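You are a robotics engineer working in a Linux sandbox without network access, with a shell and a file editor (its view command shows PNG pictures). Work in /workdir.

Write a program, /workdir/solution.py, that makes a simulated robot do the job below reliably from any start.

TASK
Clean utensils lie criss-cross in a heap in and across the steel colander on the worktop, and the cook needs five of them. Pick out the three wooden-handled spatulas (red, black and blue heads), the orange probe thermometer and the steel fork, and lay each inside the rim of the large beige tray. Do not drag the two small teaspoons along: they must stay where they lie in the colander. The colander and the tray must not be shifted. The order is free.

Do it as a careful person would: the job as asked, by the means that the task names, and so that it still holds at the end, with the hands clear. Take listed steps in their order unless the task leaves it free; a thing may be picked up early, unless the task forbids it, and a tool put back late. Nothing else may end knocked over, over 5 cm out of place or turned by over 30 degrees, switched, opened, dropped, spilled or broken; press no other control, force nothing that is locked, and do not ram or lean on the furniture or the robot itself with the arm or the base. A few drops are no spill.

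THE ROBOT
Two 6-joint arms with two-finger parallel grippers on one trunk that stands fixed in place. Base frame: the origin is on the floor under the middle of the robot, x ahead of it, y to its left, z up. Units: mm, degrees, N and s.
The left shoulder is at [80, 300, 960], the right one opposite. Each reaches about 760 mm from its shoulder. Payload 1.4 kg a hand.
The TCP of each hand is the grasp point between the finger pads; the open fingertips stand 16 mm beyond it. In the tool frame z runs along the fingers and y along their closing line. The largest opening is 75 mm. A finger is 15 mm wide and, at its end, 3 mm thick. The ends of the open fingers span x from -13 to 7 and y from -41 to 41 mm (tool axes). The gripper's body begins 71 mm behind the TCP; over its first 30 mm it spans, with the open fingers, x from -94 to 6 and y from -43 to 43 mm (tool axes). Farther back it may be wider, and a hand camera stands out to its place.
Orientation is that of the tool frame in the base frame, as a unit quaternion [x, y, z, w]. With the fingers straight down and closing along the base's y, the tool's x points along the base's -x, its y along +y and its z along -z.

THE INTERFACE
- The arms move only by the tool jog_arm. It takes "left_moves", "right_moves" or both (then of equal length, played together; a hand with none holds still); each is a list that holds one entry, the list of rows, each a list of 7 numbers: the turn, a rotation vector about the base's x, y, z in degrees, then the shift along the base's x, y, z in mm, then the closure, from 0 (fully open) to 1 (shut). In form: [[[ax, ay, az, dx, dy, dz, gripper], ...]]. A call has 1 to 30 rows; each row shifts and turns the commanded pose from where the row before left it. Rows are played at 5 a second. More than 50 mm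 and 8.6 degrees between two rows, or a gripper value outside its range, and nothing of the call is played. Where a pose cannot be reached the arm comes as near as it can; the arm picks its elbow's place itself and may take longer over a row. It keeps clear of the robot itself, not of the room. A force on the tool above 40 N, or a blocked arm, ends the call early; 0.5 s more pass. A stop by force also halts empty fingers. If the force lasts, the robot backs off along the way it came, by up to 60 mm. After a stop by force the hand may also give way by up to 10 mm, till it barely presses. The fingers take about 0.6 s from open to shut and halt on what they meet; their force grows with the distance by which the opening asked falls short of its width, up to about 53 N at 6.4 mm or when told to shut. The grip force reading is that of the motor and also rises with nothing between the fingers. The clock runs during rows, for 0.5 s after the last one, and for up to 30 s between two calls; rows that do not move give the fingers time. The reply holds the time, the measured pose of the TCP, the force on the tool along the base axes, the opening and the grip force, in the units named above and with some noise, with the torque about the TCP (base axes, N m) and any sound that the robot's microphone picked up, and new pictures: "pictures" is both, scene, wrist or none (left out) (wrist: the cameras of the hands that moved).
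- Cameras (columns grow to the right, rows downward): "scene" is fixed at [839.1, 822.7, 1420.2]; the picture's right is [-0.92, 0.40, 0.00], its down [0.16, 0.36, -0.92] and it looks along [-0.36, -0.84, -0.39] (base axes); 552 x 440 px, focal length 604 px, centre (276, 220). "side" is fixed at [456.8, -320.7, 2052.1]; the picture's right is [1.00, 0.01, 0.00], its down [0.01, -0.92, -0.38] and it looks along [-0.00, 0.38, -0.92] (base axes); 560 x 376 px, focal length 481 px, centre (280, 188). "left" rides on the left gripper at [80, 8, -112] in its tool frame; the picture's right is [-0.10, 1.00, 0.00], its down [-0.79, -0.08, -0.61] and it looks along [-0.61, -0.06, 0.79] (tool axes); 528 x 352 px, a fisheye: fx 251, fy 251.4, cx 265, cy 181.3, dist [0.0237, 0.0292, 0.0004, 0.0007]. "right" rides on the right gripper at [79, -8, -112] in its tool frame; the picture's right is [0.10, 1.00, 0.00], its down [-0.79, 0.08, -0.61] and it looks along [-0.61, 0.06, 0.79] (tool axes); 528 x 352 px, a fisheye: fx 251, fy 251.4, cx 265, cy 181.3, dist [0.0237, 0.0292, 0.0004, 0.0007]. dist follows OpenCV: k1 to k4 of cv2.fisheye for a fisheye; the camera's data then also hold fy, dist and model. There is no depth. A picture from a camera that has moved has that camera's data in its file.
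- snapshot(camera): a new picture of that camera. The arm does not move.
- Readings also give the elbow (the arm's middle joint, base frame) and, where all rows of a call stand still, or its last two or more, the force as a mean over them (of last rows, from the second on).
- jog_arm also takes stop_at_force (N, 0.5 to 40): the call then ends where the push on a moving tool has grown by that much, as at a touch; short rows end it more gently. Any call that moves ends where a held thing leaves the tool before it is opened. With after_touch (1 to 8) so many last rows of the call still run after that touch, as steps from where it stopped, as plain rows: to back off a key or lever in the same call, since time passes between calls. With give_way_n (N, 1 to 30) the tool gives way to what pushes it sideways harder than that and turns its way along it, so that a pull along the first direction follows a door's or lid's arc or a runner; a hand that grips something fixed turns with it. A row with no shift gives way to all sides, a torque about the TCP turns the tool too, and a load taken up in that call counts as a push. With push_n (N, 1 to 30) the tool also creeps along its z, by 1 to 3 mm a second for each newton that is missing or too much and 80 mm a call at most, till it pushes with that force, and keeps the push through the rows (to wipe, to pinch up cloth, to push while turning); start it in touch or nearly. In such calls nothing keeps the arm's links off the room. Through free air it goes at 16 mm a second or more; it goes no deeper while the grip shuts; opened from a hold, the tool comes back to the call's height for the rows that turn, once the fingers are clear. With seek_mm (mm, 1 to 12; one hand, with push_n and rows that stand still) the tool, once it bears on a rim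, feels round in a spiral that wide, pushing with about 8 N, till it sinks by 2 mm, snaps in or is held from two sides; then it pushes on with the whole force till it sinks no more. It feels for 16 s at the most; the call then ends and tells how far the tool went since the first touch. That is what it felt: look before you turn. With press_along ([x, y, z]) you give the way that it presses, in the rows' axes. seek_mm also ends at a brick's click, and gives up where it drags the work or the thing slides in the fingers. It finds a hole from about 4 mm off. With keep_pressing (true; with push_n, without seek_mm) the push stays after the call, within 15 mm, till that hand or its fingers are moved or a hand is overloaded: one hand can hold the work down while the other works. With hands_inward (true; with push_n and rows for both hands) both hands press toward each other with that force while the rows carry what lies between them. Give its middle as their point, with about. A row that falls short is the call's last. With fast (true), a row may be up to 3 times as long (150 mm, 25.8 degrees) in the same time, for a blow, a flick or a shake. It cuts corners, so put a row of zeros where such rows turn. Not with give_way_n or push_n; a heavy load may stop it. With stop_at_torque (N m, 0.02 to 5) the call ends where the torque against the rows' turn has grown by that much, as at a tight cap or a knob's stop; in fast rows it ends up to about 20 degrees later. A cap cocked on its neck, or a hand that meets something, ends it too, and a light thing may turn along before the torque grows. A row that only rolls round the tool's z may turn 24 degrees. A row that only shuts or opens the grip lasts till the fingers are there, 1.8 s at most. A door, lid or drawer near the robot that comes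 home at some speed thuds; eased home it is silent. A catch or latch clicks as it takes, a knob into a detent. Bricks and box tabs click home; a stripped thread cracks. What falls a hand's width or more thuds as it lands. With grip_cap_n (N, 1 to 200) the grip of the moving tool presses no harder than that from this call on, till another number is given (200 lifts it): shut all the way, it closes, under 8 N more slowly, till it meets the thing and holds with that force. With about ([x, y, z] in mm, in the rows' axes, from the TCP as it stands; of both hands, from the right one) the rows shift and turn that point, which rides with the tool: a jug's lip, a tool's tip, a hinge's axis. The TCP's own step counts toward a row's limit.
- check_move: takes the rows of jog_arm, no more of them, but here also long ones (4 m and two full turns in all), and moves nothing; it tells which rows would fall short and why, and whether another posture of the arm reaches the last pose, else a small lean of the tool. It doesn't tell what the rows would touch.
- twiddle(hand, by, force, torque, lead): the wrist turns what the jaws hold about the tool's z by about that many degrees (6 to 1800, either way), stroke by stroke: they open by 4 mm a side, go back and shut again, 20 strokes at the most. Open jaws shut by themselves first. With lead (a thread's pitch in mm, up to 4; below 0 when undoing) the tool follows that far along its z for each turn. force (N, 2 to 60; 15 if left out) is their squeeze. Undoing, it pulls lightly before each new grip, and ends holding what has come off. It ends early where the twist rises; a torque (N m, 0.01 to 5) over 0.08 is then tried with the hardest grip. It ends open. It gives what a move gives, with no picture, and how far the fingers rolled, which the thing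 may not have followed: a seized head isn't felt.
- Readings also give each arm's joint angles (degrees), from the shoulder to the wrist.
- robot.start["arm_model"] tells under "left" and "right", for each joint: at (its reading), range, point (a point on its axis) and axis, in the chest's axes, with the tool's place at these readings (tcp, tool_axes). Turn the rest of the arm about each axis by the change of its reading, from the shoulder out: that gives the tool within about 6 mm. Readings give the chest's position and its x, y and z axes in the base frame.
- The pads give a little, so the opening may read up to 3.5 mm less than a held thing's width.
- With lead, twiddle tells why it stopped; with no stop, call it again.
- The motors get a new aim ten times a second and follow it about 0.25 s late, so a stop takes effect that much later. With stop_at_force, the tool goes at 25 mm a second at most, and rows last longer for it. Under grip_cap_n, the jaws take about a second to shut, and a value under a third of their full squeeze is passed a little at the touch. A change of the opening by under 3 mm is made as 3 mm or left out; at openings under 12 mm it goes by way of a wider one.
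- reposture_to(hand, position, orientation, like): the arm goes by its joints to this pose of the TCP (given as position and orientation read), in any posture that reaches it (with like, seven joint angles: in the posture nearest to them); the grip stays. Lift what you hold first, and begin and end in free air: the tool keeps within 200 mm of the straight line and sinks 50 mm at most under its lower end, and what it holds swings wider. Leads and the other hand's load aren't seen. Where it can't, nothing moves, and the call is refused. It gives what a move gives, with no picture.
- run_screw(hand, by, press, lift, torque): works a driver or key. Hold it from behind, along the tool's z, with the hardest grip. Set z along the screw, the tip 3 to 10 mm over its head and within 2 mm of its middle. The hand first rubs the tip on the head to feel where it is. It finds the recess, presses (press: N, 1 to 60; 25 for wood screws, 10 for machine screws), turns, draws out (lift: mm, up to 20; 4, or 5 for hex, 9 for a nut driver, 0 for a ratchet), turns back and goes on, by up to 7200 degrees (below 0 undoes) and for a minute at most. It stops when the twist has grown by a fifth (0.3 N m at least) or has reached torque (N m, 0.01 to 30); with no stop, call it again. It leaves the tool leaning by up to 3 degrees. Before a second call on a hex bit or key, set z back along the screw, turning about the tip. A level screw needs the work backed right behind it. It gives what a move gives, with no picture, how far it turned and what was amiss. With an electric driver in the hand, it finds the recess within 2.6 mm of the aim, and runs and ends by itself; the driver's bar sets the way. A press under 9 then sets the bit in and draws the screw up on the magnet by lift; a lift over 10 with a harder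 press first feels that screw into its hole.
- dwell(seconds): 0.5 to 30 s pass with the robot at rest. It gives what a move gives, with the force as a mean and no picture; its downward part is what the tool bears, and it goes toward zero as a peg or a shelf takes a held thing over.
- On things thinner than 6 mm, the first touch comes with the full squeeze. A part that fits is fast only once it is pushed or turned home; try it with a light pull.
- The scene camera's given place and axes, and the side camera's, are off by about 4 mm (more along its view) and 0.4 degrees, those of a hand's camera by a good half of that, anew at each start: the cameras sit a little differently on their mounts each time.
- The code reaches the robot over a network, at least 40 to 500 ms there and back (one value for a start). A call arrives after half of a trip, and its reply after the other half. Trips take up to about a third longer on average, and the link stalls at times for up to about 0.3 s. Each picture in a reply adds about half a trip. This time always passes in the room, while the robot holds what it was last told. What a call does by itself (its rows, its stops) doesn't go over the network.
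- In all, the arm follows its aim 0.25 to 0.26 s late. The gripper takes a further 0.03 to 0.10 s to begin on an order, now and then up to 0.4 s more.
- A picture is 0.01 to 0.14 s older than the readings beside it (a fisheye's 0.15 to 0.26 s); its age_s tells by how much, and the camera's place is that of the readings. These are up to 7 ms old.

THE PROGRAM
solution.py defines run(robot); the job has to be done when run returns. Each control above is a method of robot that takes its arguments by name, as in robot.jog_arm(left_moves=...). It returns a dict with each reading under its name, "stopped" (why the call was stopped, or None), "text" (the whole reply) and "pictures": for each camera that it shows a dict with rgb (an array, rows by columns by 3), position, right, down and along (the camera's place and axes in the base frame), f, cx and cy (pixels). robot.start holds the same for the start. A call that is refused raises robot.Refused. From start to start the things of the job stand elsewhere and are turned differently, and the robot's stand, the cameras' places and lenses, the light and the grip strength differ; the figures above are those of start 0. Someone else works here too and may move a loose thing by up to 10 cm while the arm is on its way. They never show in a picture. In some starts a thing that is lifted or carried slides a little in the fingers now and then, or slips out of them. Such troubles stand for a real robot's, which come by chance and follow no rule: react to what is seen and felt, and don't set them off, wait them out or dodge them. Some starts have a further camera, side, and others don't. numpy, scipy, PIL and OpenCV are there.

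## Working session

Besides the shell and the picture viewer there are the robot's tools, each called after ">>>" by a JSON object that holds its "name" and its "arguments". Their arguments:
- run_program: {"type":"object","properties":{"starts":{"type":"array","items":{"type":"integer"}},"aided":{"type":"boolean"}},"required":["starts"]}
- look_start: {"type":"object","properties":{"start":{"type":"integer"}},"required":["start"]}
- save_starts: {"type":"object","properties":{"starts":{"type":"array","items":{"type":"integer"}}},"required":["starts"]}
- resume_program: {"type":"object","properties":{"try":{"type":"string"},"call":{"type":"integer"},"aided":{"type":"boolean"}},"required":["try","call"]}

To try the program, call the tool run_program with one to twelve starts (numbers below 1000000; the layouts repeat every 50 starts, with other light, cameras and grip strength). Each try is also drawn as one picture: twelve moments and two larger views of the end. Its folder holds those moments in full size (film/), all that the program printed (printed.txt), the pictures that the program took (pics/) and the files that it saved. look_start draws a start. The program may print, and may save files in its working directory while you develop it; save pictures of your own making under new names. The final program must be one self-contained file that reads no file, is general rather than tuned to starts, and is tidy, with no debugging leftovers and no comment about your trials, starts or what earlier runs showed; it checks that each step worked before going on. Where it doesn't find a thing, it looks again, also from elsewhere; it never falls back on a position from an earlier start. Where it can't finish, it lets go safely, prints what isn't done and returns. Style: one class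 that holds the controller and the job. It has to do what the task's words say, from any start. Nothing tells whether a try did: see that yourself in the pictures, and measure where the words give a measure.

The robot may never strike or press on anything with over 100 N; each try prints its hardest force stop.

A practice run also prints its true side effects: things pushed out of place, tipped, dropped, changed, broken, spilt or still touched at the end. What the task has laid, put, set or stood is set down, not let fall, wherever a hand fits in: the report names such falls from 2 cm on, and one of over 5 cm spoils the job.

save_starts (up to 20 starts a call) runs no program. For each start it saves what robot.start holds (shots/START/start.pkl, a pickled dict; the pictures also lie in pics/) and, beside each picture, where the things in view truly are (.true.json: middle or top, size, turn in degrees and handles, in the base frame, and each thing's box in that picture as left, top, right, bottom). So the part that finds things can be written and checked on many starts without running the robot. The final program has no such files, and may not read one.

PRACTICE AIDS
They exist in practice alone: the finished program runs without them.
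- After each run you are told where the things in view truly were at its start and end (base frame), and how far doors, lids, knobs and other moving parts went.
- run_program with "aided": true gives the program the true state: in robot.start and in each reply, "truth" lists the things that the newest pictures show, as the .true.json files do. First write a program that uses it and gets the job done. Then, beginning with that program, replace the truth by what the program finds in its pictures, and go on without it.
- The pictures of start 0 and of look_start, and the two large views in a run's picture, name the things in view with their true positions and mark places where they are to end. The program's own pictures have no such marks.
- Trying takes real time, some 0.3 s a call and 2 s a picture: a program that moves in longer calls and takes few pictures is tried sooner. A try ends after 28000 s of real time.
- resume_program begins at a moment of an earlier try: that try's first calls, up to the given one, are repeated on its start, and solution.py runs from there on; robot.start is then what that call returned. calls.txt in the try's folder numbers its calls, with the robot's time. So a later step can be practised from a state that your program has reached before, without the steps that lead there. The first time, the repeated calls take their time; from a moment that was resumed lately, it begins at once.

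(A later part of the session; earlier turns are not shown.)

View /workdir/dev/m_scene.png

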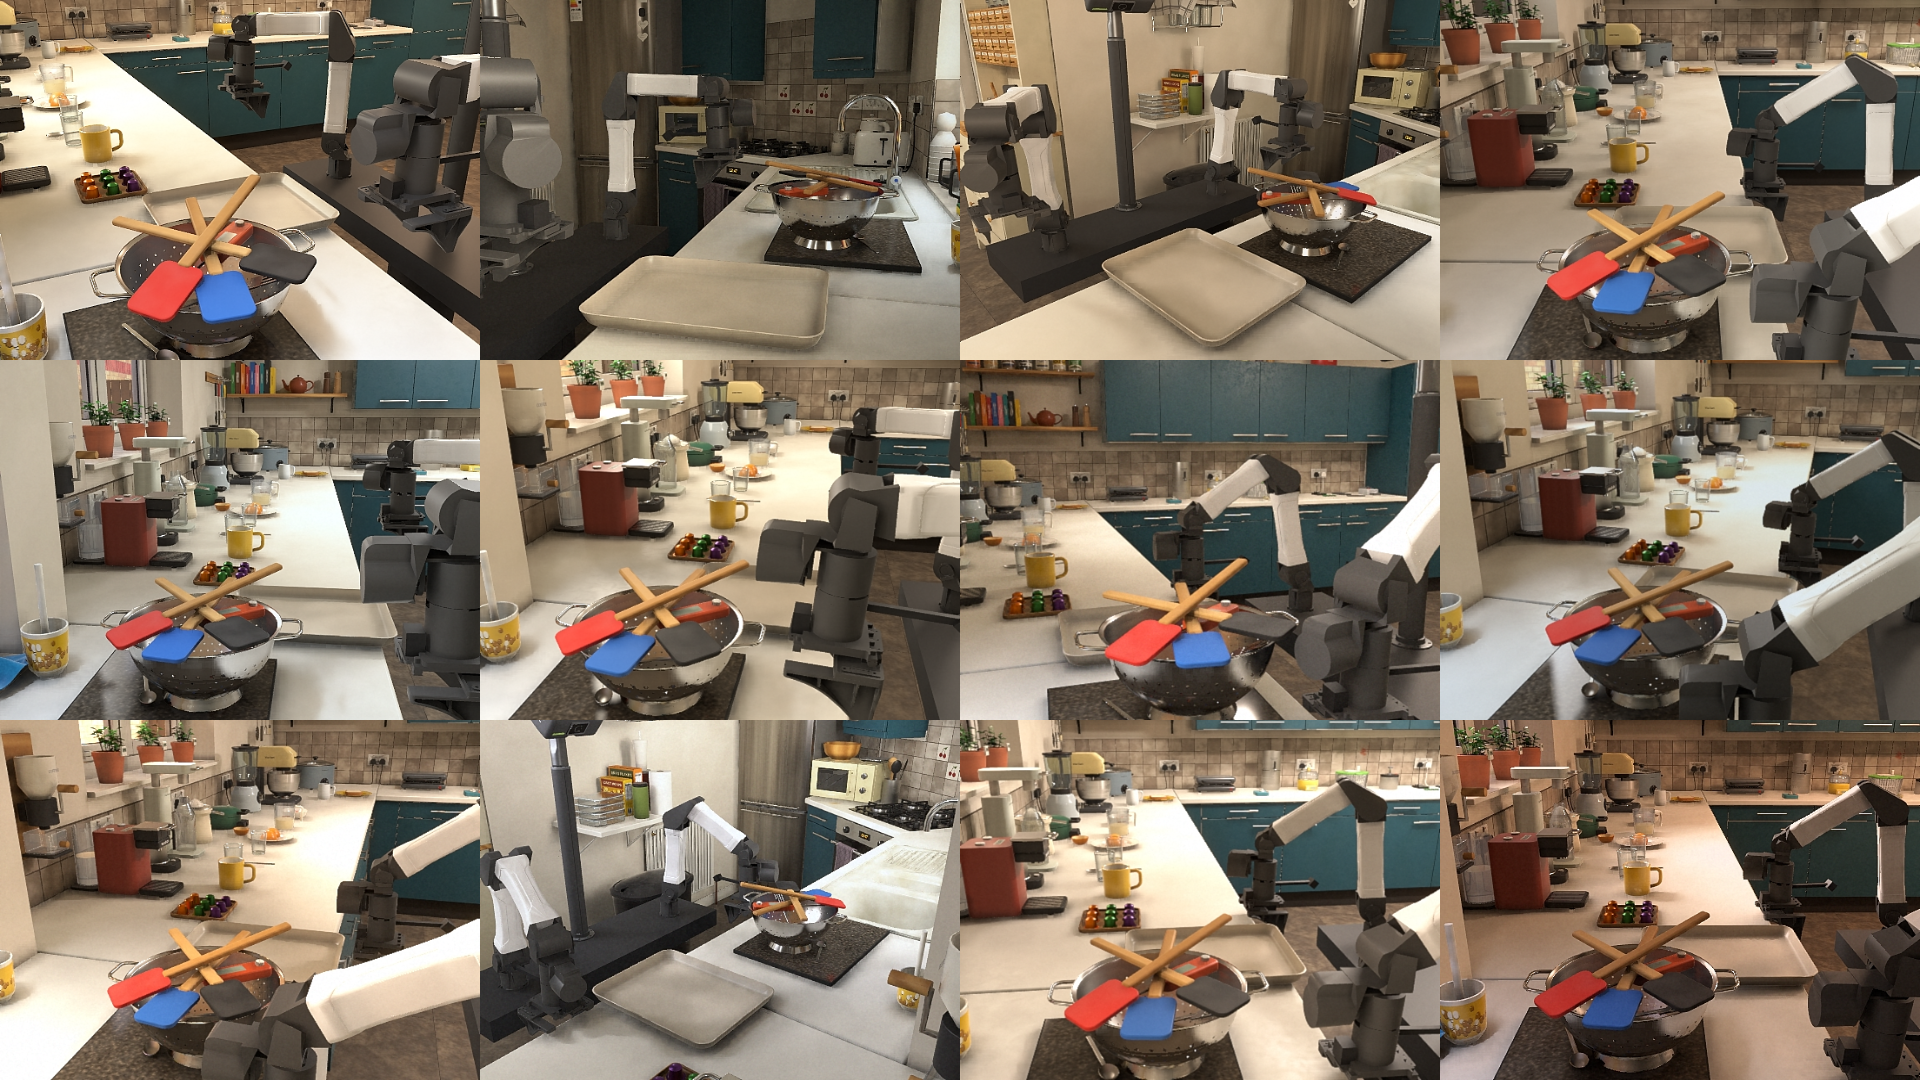

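View /workdir/dev/m_side.png

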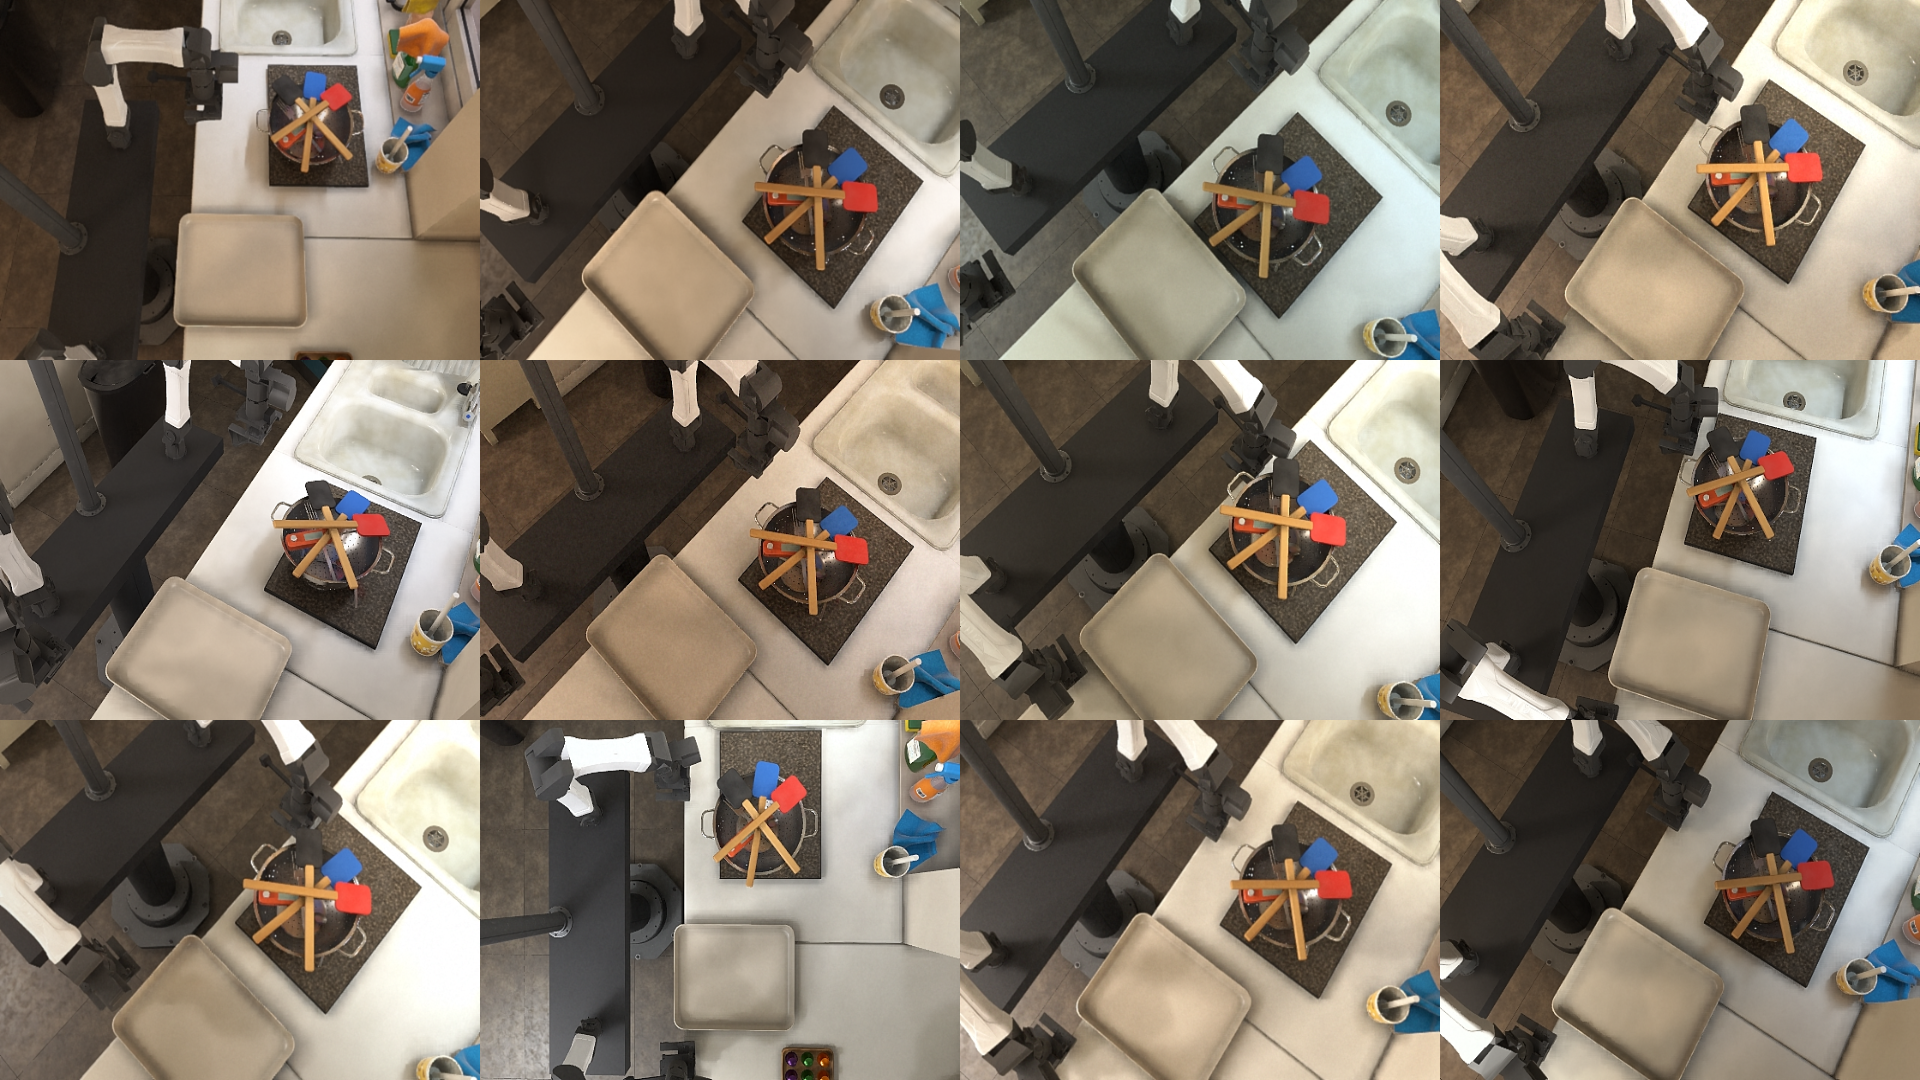

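>>> {"name": "save_starts", "arguments": {"starts": [30,31,32,33,34,35,36,37,38,39,40,41,42,43,44,45,46,47,48,49]}}

```text
shots/30: start.pkl, pics/000_scene.true.json, pics/000_right.true.json, pics/000_left.true.json, pics/000_side.true.json
shots/31: start.pkl, pics/000_scene.true.json, pics/000_right.true.json, pics/000_left.true.json, pics/000_side.true.json
shots/32: start.pkl, pics/000_scene.true.json, pics/000_right.true.json, pics/000_left.true.json, pics/000_side.true.json
shots/33: start.pkl, pics/000_scene.true.json, pics/000_right.true.json, pics/000_left.true.json, pics/000_side.true.json
shots/34: start.pkl, pics/000_scene.true.json, pics/000_right.true.json, pics/000_left.true.json, pics/000_side.true.json
shots/35: start.pkl, pics/000_scene.true.json, pics/000_right.true.json, pics/000_left.true.json, pics/000_side.true.json
shots/36: start.pkl, pics/000_scene.true.json, pics/000_right.true.json, pics/000_left.true.json, pics/000_side.true.json
shots/37: start.pkl, pics/000_scene.true.json, pics/000_right.true.json, pics/000_left.true.json, pics/000_side.true.json
shots/38: start.pkl, pics/000_scene.true.json, pics/000_right.true.json, pics/000_left.true.json, pics/000_side.true.json
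shots/39: start.pkl, pics/000_scene.true.json, pics/000_right.true.json, pics/000_left.true.json, pics/000_side.true.json
shots/40: start.pkl, pics/000_scene.true.json, pics/000_right.true.json, pics/000_left.true.json, pics/000_side.true.json
shots/41: start.pkl, pics/000_scene.true.json, pics/000_right.true.json, pics/000_left.true.json, pics/000_side.true.json
shots/42: start.pkl, pics/000_scene.true.json, pics/000_right.true.json, pics/000_left.true.json, pics/000_side.true.json
shots/43: start.pkl, pics/000_scene.true.json, pics/000_right.true.json, pics/000_left.true.json, pics/000_side.true.json
shots/44: start.pkl, pics/000_scene.true.json, pics/000_right.true.json, pics/000_left.true.json, pics/000_side.true.json
shots/45: start.pkl, pics/000_scene.true.json, pics/000_right.true.json, pics/000_left.true.json, pics/000_side.true.json
shots/46: start.pkl, pics/000_scene.true.json, pics/000_right.true.json, pics/000_left.true.json, pics/000_side.true.json
shots/47: start.pkl, pics/000_scene.true.json, pics/000_right.true.json, pics/000_left.true.json, pics/000_side.true.json
shots/48: start.pkl, pics/000_scene.true.json, pics/000_right.true.json, pics/000_left.true.json, pics/000_side.true.json
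shots/49: start.pkl, pics/000_scene.true.json, pics/000_right.true.json, pics/000_left.true.json, pics/000_side.true.json
```

```bash
cd /workdir && cat > dev/summ.py <<'E'
import json,glob,pickle,sys,os
import numpy as np
for s in range(25,50):
    if not os.path.exists(f'shots/{s}'): continue
    st=pickle.load(open(f'shots/{s}/start.pkl','rb'))
    th={}
    for f in glob.glob(f'shots/{s}/pics/*.true.json'):
        for t in json.load(open(f))['things']:
            th[t['name']]=t
    if 'colander' not in th or 'serving tray' not in th: print(s,[(k,v['centre']) for k,v in th.items() if 'size' in v]); continue
    c=np.array(th['colander']['centre'])
    o=f"{s:2d} {'S' if 'side' in st['pictures'] else '-'} L{np.round(st['left_position']).astype(int)} R{np.round(st['right_position']).astype(int)} col{c.astype(int)} {th['colander']['yaw']:.0f} tray{np.array(th['serving tray']['centre']).astype(int)} {th['serving tray']['yaw']:.0f} |"
    for n in ['silicone spatula','turner','dough scraper','probe thermometer','fork']:
        if n not in th: o+=' ---'; continue
        t=th[n]; d=(np.array(t['centre'])-c).astype(int); o+=f" {d[0]},{d[1]},{t['yaw']:.0f}"
    print(o, np.round(st['pictures']['scene']['position']).astype(int))
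E
python3 dev/summ.py
python3 - <<'E'
import cv2,numpy as np,os
def rd(s,cam):
    p=f'/workdir/shots/{s}/pics/000_{cam}.png'
    return cv2.resize(cv2.imread(p),(320,240)) if os.path.exists(p) else np.zeros((240,320,3),np.uint8)
for cam in ['scene','side']:
    ims=[rd(s,cam) for s in range(14,50)]
    for i,im in enumerate(ims): cv2.putText(im,str(i+14),(5,20),0,0.7,(0,255,0),2)
    cv2.imwrite(f'/workdir/dev/m_{cam}.png',np.vstack([np.hstack(ims[i*6:i*6+6]) for i in range(6)]))
E
```

```text
25 S L[307 300 885] R[ 306 -299  885] col[585 160 988] 0 tray[ 655 -188  924] 0 | -2,-1,40 3,-3,130 -1,-5,80 2,1,40 -20,13,142 [ 538  849 1408]
26 [('silicone spatula', [575.0, 159.0, 1085.0]), ('serving tray', [455.0, -188.0, 924.0]), ('turner', [580.0, 157.0, 1072.0]), ('dough scraper', [576.0, 155.0, 1063.0]), ('probe thermometer', [579.0, 161.0, 1048.0]), ('fork', [557.0, 173.0, 996.0]), ('coffee capsule', [624.0, -404.0, 929.0])]
27 S L[305 302 884] R[ 308 -300  884] col[601 160 988] 0 tray[ 655 -188  924] 0 | -2,0,39 3,-3,130 -1,-5,80 2,1,40 -20,13,142 [ 477  844 1427]
28 S L[305 300 885] R[ 307 -302  884] col[595 210 988] 0 tray[ 605 -138  924] 0 | -2,-1,40 3,-3,130 -1,-5,80 2,1,40 -20,13,142 [ 463  868 1450]
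29 S L[ 305  301 1033] R[ 238 -462 1034] col[570 147 988] 0 tray[ 505 -238  924] 0 | -2,-1,40 3,-3,130 -1,-5,80 2,1,40 -20,13,142 [ 501  766 1442]
30 S L[ 303  300 1033] R[ 238 -463 1035] col[632 210 988] 0 tray[ 455 -138  924] 0 | -1,0,40 3,-3,130 -1,-5,80 2,1,40 -20,13,142 [ 883  732 1442]
31 S L[ 306  300 1033] R[ 237 -463 1034] col[529 160 988] 0 tray[ 505 -188  924] 0 | -2,-1,40 3,-3,130 -1,-5,80 2,1,40 -20,13,142 [1011 -757 1344]
32 S L[306 301 885] R[ 293 -378  885] col[641 210 988] 0 tray[ 505 -138  924] 0 | -2,0,40 3,-3,130 -1,-5,80 2,1,40 -20,13,142 [ 460  868 1416]
33 S L[307 300 885] R[ 306 -300  884] col[605 160 988] 0 tray[ 655 -188  924] 0 | -3,-1,40 3,-3,130 -1,-5,80 2,1,40 -20,13,142 [ 970 1081 1600]
34 S L[302 300 890] R[ 306 -300  885] col[618 260 988] 0 tray[505 -88 924] 0 | -2,0,40 3,-3,130 -1,-5,80 2,1,40 -20,13,142 [ 362  920 1351]
35 S L[307 300 886] R[ 307 -301  884] col[611 160 988] 0 tray[ 655 -188  924] 0 | -2,-1,40 3,-3,130 -1,-5,80 2,1,40 -20,13,142 [ 511 1169 1560]
36 [('silicone spatula', [689.0, 209.0, 1085.0]), ('serving tray', [505.0, -138.0, 924.0]), ('turner', [694.0, 207.0, 1072.0]), ('dough scraper', [690.0, 205.0, 1063.0]), ('probe thermometer', [693.0, 211.0, 1048.0]), ('fork', [671.0, 223.0, 996.0]), ('coffee capsule', [674.0, -400.0, 929.0])]
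37 S L[306 301 885] R[ 293 -378  884] col[570 138 988] 0 tray[ 505 -138  924] 0 | -2,0,40 3,-3,130 -1,-5,80 2,1,40 -20,13,142 [ 384  796 1428]
38 S L[ 306  302 1033] R[ 238 -460 1034] col[510 160 988] 0 tray[ 505 -188  924] 0 | -2,-1,40 3,-3,130 -1,-5,80 2,1,40 -20,13,142 [ 711 1060 1583]
39 S L[ 306  302 1034] R[ 239 -465 1035] col[650 160 988] 0 tray[ 455 -188  924] 0 | -2,0,40 3,-3,130 -1,-5,80 2,1,40 -20,13,142 [ 588  804 1360]
40 S L[305 300 886] R[ 307 -300  885] col[528 110 986] 0 tray[ 605 -238  924] 0 | -2,2,39 4,-4,130 0,-5,80 31,15,36 -15,19,143 [ 408 -913 1329]
41 S L[ 306  298 1033] R[ 248 -472 1034] col[528 160 988] 0 tray[ 505 -188  924] 0 | -2,-1,40 3,-3,130 -1,-5,80 2,1,40 -20,13,142 [ 813  683 1453]
42 S L[ 305  301 1033] R[ 238 -461 1034] col[617 110 988] 0 tray[ 505 -238  924] 0 | -1,0,40 3,-3,130 -1,-5,80 2,1,40 -20,13,142 [ 689  771 1403]
43 S L[305 301 884] R[ 303 -302  884] col[616 160 988] 0 tray[ 655 -188  924] 0 | -2,-1,40 3,-3,130 -1,-5,80 2,1,40 -20,13,142 [ 555  852 1412]
44 S L[ 305  302 1033] R[ 237 -463 1035] col[645 110 988] 0 tray[ 505 -238  924] 0 | -2,-1,40 3,-3,130 -1,-5,80 2,1,40 -20,13,142 [ 996 -770 1497]
45 S L[ 237  463 1034] R[ 292 -378  885] col[446 210 988] 0 tray[ 505 -138  924] 0 | -2,-1,40 3,-3,130 -1,-5,80 2,1,40 -20,13,142 [  761 -1106  1622]
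46 S L[ 304  300 1033] R[ 237 -462 1034] col[637 160 988] 0 tray[ 505 -188  924] 0 | -2,-1,40 3,-3,130 -1,-5,80 2,1,40 -20,13,142 [ 600  802 1390]
47 S L[308 300 884] R[ 307 -299  884] col[527 110 986] 0 tray[ 605 -238  924] 0 | -1,0,38 4,-4,130 0,-5,80 40,4,28 -16,18,143 [ 109 -762 1472]
48 S L[291 377 884] R[ 292 -378  884] col[472 210 988] 0 tray[ 505 -138  924] 0 | -2,-1,40 3,-3,130 -1,-5,80 2,1,40 -20,13,142 [ 705  837 1388]
49 S L[293 378 884] R[ 292 -376  884] col[472 210 988] 0 tray[ 505 -138  924] 0 | -2,-1,40 3,-3,130 -1,-5,80 2,1,40 -20,13,142 [1066 -665 1243]
```

View /workdir/dev/m_scene.png

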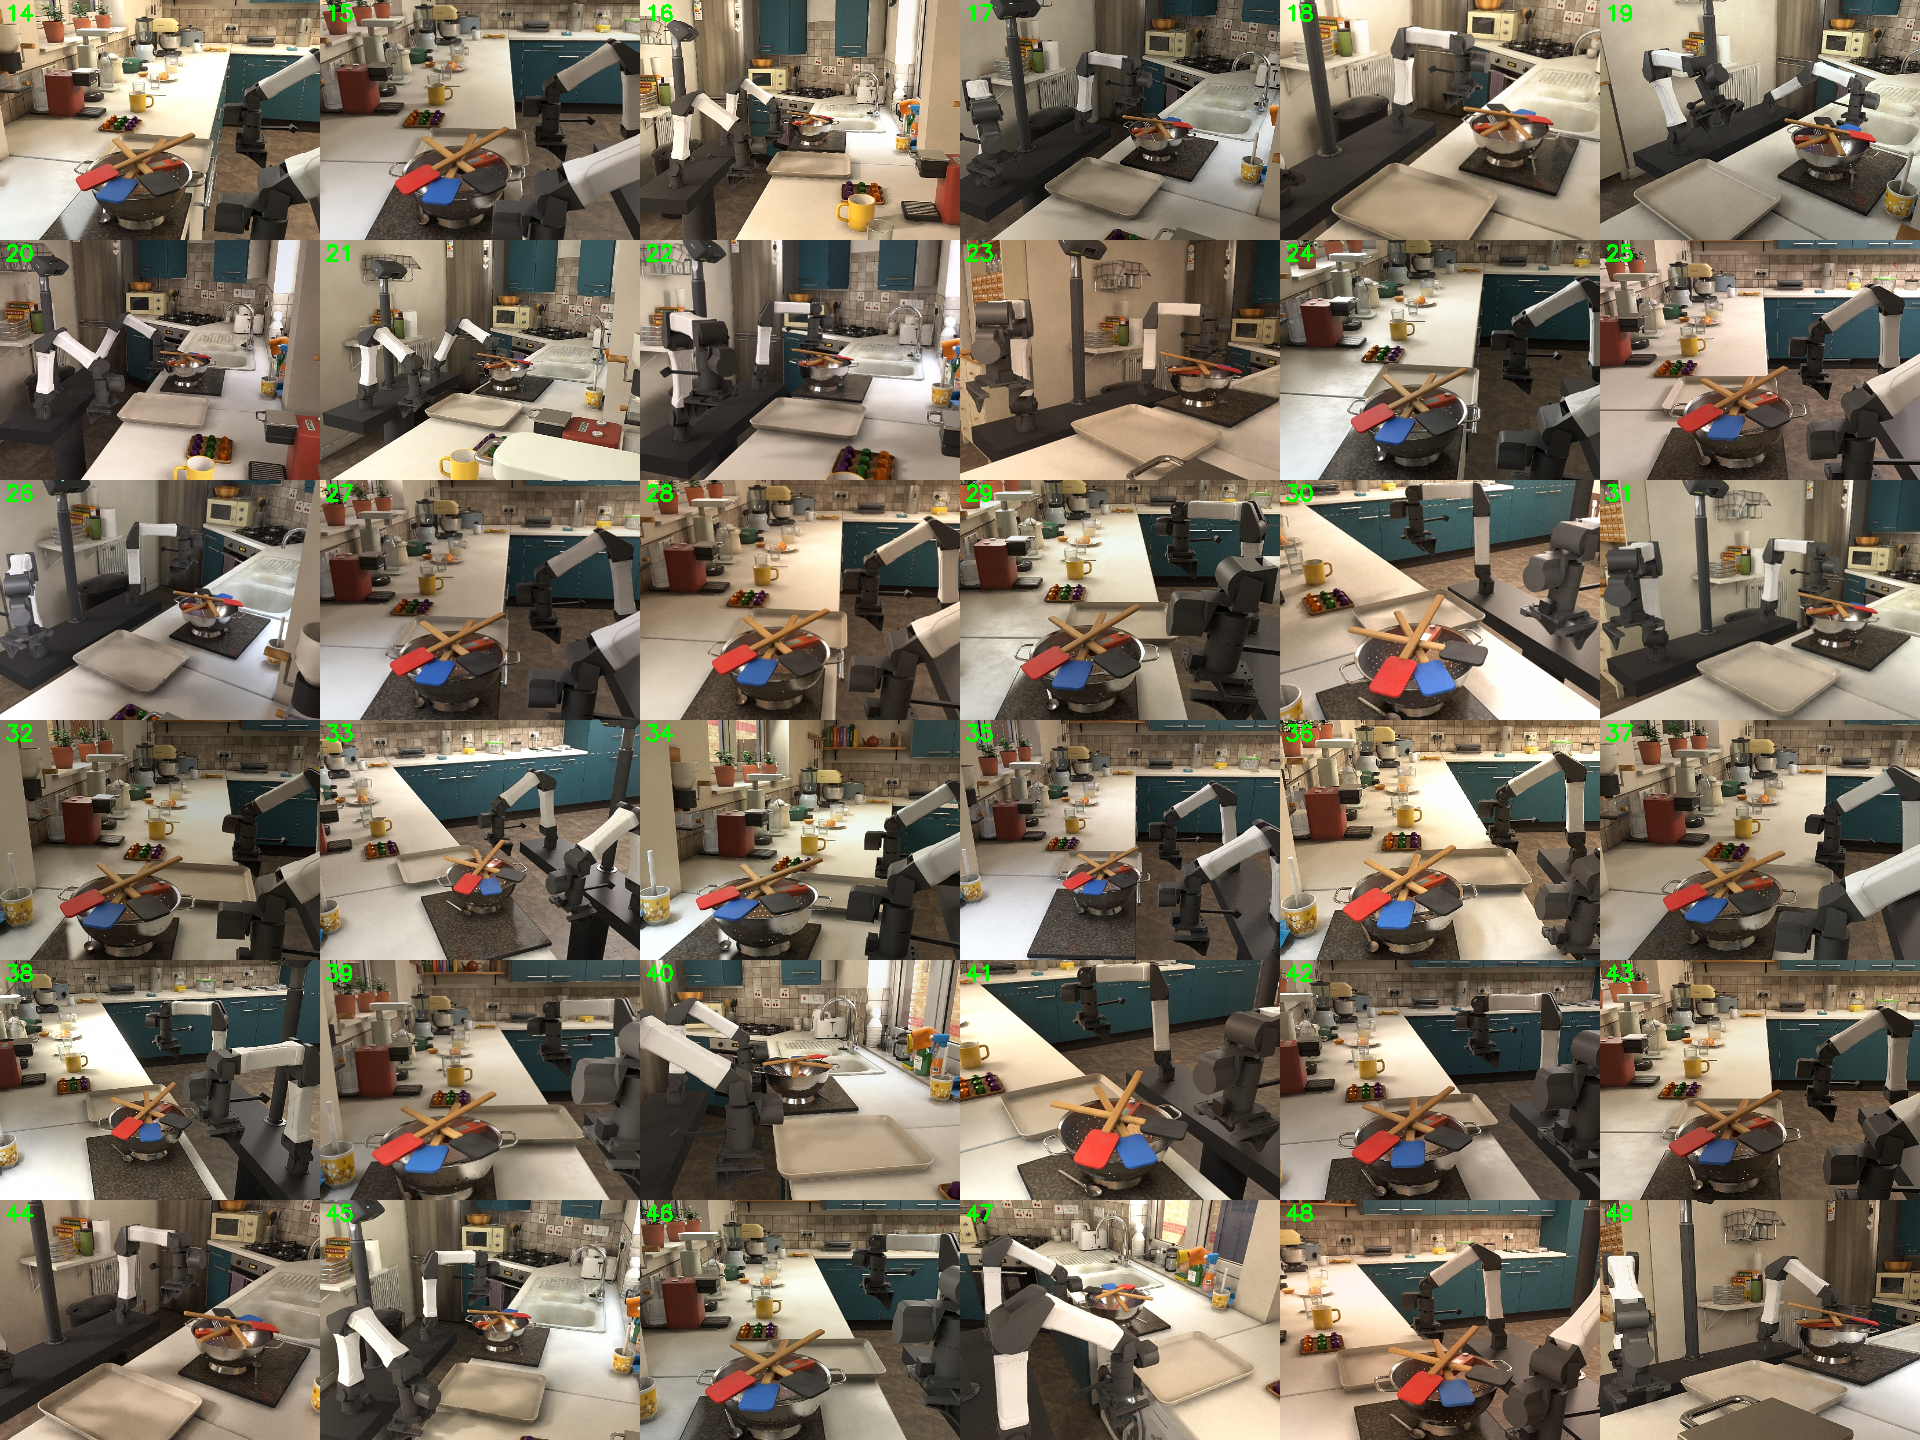

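View /workdir/dev/m_side.png

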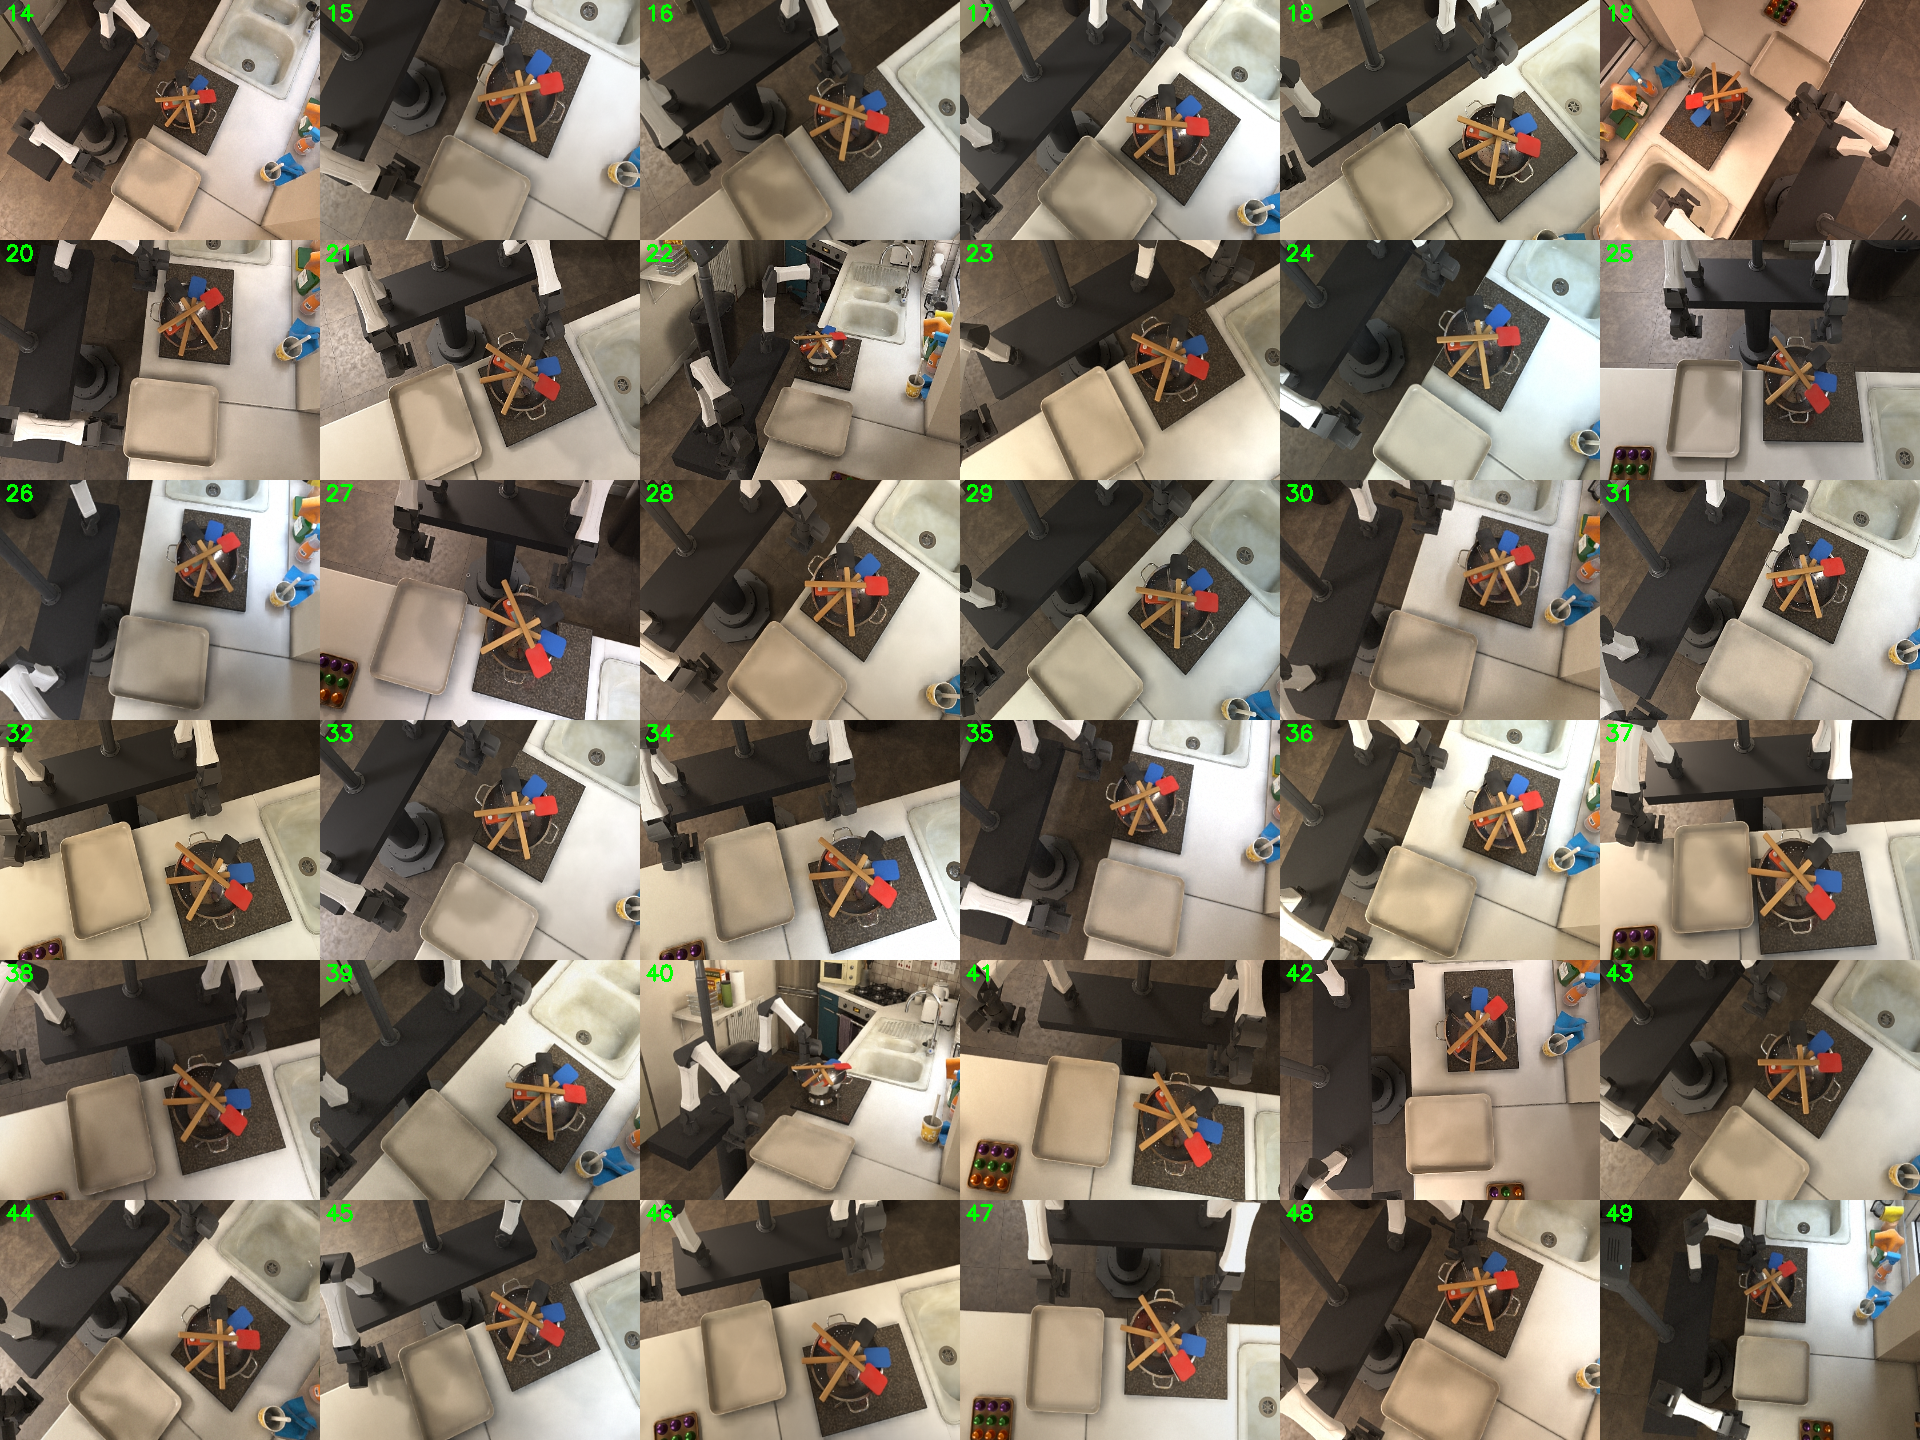

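```bash
cd /workdir && python3 - <<'E'
import cv2,numpy as np,json,glob,pickle
for s in (40,47,19):
    for f in glob.glob(f'shots/{s}/pics/*side.true.json'):
        for t in json.load(open(f))['things']:
            if 'size' in t: print(s,t)
a=cv2.imread('shots/0/pics/000_scene.png')[20:300,200:552]
b=cv2.imread('shots/30/pics/000_scene.png')
b=cv2.resize(b,(552,440))[160:440,80:432]
c=cv2.imread('shots/2/pics/000_scene.png');print(c.shape)
g=lambda x:(255*(x/255.)**0.6).astype(np.uint8)
cv2.imwrite('dev/v.png',cv2.resize(np.hstack([g(a),g(b)]),None,fx=2.7,fy=2.7,interpolation=cv2.INTER_CUBIC))
for s in range(0,50,3):
    st=pickle.load(open(f'shots/{s}/start.pkl','rb'))
    print(s,[(k,v['rgb'].shape[:2],v['f'],v['cx'],v['cy']) for k,v in st['pictures'].items()])
E
```

```text
40 {'name': 'silicone spatula', 'centre': [526.0, 112.0, 1075.0], 'size': [290.0, 60.0, 10.0], 'yaw': 39.0, 'tilt': 6, 'foot_top_z': [1059.0, 1092.0], 'box': [265, 161, 371, 172]}
40 {'name': 'serving tray', 'centre': [605.0, -238.0, 924.0], 'size': [350.0, 275.0, 28.0], 'yaw': 0.0, 'tilt': 0, 'foot_top_z': [910.0, 938.0], 'box': [192, 243, 377, 362]}
40 {'name': 'turner', 'centre': [532.0, 106.0, 1065.0], 'size': [290.0, 60.0, 10.0], 'yaw': 130.0, 'tilt': 5, 'foot_top_z': [1048.0, 1082.0], 'box': [295, 152, 339, 197]}
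40 {'name': 'dough scraper', 'centre': [528.0, 105.0, 1054.0], 'size': [290.0, 60.0, 10.0], 'yaw': 80.0, 'tilt': 1, 'foot_top_z': [1048.0, 1059.0], 'box': [283, 155, 352, 199]}
40 {'name': 'probe thermometer', 'centre': [559.0, 125.0, 1010.0], 'size': [220.0, 34.0, 18.0], 'yaw': 36.0, 'tilt': 39, 'foot_top_z': [943.0, 1076.0], 'box': [303, 171, 363, 198]}
40 {'name': 'fork', 'centre': [513.0, 129.0, 995.0], 'size': [190.0, 24.0, 4.0], 'yaw': 143.0, 'tilt': 30, 'foot_top_z': [946.0, 1044.0], 'box': [298, 164, 327, 209]}
40 {'name': 'granite board', 'centre': [569.0, 178.0, 916.0], 'size': [294.0, 384.0, 16.0], 'yaw': 0.0, 'tilt': 1, 'foot_top_z': [907.0, 926.0], 'box': [263, 176, 405, 260]}
40 {'name': 'colander', 'centre': [528.0, 110.0, 986.0], 'size': [300.0, 236.0, 125.0], 'yaw': 0.0, 'tilt': 1, 'foot_top_z': [922.0, 1051.0], 'handles': [[675.0, 110.0, 1047.0], [380.0, 110.0, 1043.0]], 'box': [267, 158, 373, 228]}
40 {'name': 'teaspoon', 'centre': [619.0, 110.0, 929.0], 'size': [125.0, 26.0, 9.0], 'yaw': 110.0, 'tilt': 1, 'foot_top_z': [923.0, 935.0], 'box': [342, 209, 351, 235]}
47 {'name': 'silicone spatula', 'centre': [526.0, 110.0, 1075.0], 'size': [290.0, 60.0, 10.0], 'yaw': 38.0, 'tilt': 10, 'foot_top_z': [1046.0, 1105.0], 'box': [312, 149, 412, 284]}
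47 {'name': 'serving tray', 'centre': [605.0, -238.0, 924.0], 'size': [350.0, 275.0, 28.0], 'yaw': 0.0, 'tilt': 0, 'foot_top_z': [910.0, 938.0], 'box': [114, 165, 252, 335]}
47 {'name': 'turner', 'centre': [531.0, 106.0, 1064.0], 'size': [290.0, 60.0, 10.0], 'yaw': 130.0, 'tilt': 1, 'foot_top_z': [1057.0, 1070.0], 'box': [293, 162, 423, 268]}
47 {'name': 'dough scraper', 'centre': [527.0, 105.0, 1054.0], 'size': [290.0, 60.0, 10.0], 'yaw': 80.0, 'tilt': 1, 'foot_top_z': [1048.0, 1059.0], 'box': [280, 195, 431, 246]}
47 {'name': 'probe thermometer', 'centre': [567.0, 114.0, 1010.0], 'size': [220.0, 34.0, 18.0], 'yaw': 28.0, 'tilt': 35, 'foot_top_z': [943.0, 1076.0], 'box': [325, 193, 384, 284]}
47 {'name': 'fork', 'centre': [511.0, 128.0, 994.0], 'size': [190.0, 24.0, 4.0], 'yaw': 143.0, 'tilt': 29, 'foot_top_z': [946.0, 1043.0], 'box': [334, 172, 388, 243]}
47 {'name': 'granite board', 'centre': [568.0, 178.0, 916.0], 'size': [294.0, 384.0, 16.0], 'yaw': 0.0, 'tilt': 1, 'foot_top_z': [907.0, 926.0], 'box': [287, 168, 468, 313]}
47 {'name': 'colander', 'centre': [527.0, 110.0, 986.0], 'size': [300.0, 236.0, 125.0], 'yaw': 0.0, 'tilt': 1, 'foot_top_z': [922.0, 1051.0], 'handles': [[674.0, 110.0, 1047.0], [379.0, 110.0, 1043.0]], 'box': [294, 139, 419, 295]}
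47 {'name': 'teaspoon', 'centre': [530.0, 111.0, 951.0], 'size': [125.0, 26.0, 9.0], 'yaw': 20.0, 'tilt': 0, 'foot_top_z': [946.0, 956.0], 'box': [342, 199, 363, 248]}
47 {'name': 'teaspoon', 'centre': [618.0, 110.0, 929.0], 'size': [125.0, 26.0, 9.0], 'yaw': 110.0, 'tilt': 1, 'foot_top_z': [923.0, 935.0]}
19 {'name': 'silicone spatula', 'centre': [643.0, -140.0, 1085.0], 'size': [290.0, 60.0, 10.0], 'yaw': 40.0, 'tilt': 13, 'foot_top_z': [1046.0, 1123.0], 'box': [150, 136, 259, 172]}
19 {'name': 'serving tray', 'centre': [455.0, -488.0, 924.0], 'size': [350.0, 275.0, 28.0], 'yaw': 0.0, 'tilt': 0, 'foot_top_z': [910.0, 938.0], 'box': [262, 48, 404, 159]}
19 {'name': 'turner', 'centre': [648.0, -143.0, 1072.0], 'size': [290.0, 60.0, 10.0], 'yaw': 130.0, 'tilt': 3, 'foot_top_z': [1064.0, 1081.0], 'box': [193, 98, 220, 208]}
19 {'name': 'dough scraper', 'centre': [644.0, -145.0, 1063.0], 'size': [290.0, 60.0, 10.0], 'yaw': 80.0, 'tilt': 3, 'foot_top_z': [1050.0, 1076.0], 'box': [158, 111, 247, 199]}
19 {'name': 'probe thermometer', 'centre': [647.0, -139.0, 1048.0], 'size': [220.0, 34.0, 18.0], 'yaw': 40.0, 'tilt': 1, 'foot_top_z': [1037.0, 1059.0], 'box': [188, 146, 247, 162]}
19 {'name': 'fork', 'centre': [625.0, -127.0, 996.0], 'size': [190.0, 24.0, 4.0], 'yaw': 142.0, 'tilt': 30, 'foot_top_z': [947.0, 1045.0], 'box': [208, 162, 222, 193]}
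19 {'name': 'colander', 'centre': [645.0, -140.0, 988.0], 'size': [300.0, 236.0, 125.0], 'yaw': 0.0, 'tilt': 0, 'foot_top_z': [926.0, 1051.0], 'handles': [[792.0, -140.0, 1047.0], [498.0, -140.0, 1047.0]], 'box': [154, 112, 258, 200]}
19 {'name': 'teaspoon', 'centre': [647.0, -139.0, 953.0], 'size': [125.0, 26.0, 9.0], 'yaw': 20.0, 'tilt': 1, 'foot_top_z': [948.0, 959.0], 'box': [188, 158, 232, 172]}
19 {'name': 'granite board', 'centre': [685.0, -72.0, 918.0], 'size': [294.0, 384.0, 16.0], 'yaw': 0.0, 'tilt': 0, 'foot_top_z': [910.0, 926.0], 'box': [104, 104, 268, 268]}
(440, 552, 3)
0 [('scene', (440, 552), 604.4, 276.0, 220.0), ('right', (352, 528), 251.0, 265.0, 181.3), ('left', (352, 528), 251.0, 265.0, 181.3), ('side', (376, 560), 481.3, 280.0, 188.0)]
3 [('scene', (440, 552), 604.4, 276.0, 220.0), ('right', (352, 528), 251.0, 265.0, 181.3), ('left', (352, 528), 251.0, 265.0, 181.3), ('side', (376, 560), 516.5, 280.0, 188.0)]
6 [('scene', (440, 552), 604.4, 276.0, 220.0), ('right', (352, 528), 251.0, 265.0, 181.3), ('left', (352, 528), 251.0, 265.0, 181.3), ('side', (376, 560), 516.5, 280.0, 188.0)]
9 [('scene', (440, 552), 604.4, 276.0, 220.0), ('right', (352, 528), 251.0, 265.0, 181.3), ('left', (352, 528), 251.0, 265.0, 181.3), ('side', (376, 560), 446.2, 280.0, 188.0)]
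12 [('scene', (440, 552), 604.4, 276.0, 220.0), ('right', (352, 528), 251.0, 265.0, 181.3), ('left', (352, 528), 251.0, 265.0, 181.3), ('side', (376, 560), 505.5, 280.0, 188.0)]
15 [('scene', (440, 552), 604.4, 276.0, 220.0), ('right', (352, 528), 251.0, 265.0, 181.3), ('left', (352, 528), 251.0, 265.0, 181.3), ('side', (376, 560), 514.5, 280.0, 188.0)]
18 [('scene', (440, 552), 604.4, 276.0, 220.0), ('right', (352, 528), 251.0, 265.0, 181.3), ('left', (352, 528), 251.0, 265.0, 181.3), ('side', (376, 560), 516.5, 280.0, 188.0)]
21 [('scene', (440, 552), 604.4, 276.0, 220.0), ('right', (352, 528), 251.0, 265.0, 181.3), ('left', (352, 528), 251.0, 265.0, 181.3), ('side', (376, 560), 464.2, 280.0, 188.0)]
24 [('scene', (440, 552), 604.4, 276.0, 220.0), ('right', (352, 528), 251.0, 265.0, 181.3), ('left', (352, 528), 251.0, 265.0, 181.3), ('side', (376, 560), 516.5, 280.0, 188.0)]
27 [('scene', (440, 552), 604.4, 276.0, 220.0), ('right', (352, 528), 251.0, 265.0, 181.3), ('left', (352, 528), 251.0, 265.0, 181.3), ('side', (376, 560), 516.5, 280.0, 188.0)]
30 [('scene', (440, 552), 604.4, 276.0, 220.0), ('right', (352, 528), 251.0, 265.0, 181.3), ('left', (352, 528), 251.0, 265.0, 181.3), ('side', (376, 560), 516.5, 280.0, 188.0)]
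33 [('scene', (440, 552), 604.4, 276.0, 220.0), ('right', (352, 528), 251.0, 265.0, 181.3), ('left', (352, 528), 251.0, 265.0, 181.3), ('side', (376, 560), 516.5, 280.0, 188.0)]
36 [('scene', (440, 552), 604.4, 276.0, 220.0), ('right', (352, 528), 251.0, 265.0, 181.3), ('left', (352, 528), 251.0, 265.0, 181.3), ('side', (376, 560), 516.5, 280.0, 188.0)]
39 [('scene', (440, 552), 604.4, 276.0, 220.0), ('right', (352, 528), 251.0, 265.0, 181.3), ('left', (352, 528), 251.0, 265.0, 181.3), ('side', (376, 560), 516.5, 280.0, 188.0)]
42 [('scene', (440, 552), 604.4, 276.0, 220.0), ('right', (352, 528), 251.0, 265.0, 181.3), ('left', (352, 528), 251.0, 265.0, 181.3), ('side', (376, 560), 478.9, 280.0, 188.0)]
45 [('scene', (440, 552), 604.4, 276.0, 220.0), ('right', (352, 528), 251.0, 265.0, 181.3), ('left', (352, 528), 251.0, 265.0, 181.3), ('side', (376, 560), 497.8, 280.0, 188.0)]
48 [('scene', (440, 552), 604.4, 276.0, 220.0), ('right', (352, 528), 251.0, 265.0, 181.3), ('left', (352, 528), 251.0, 265.0, 181.3), ('side', (376, 560), 516.5, 280.0, 188.0)]
```

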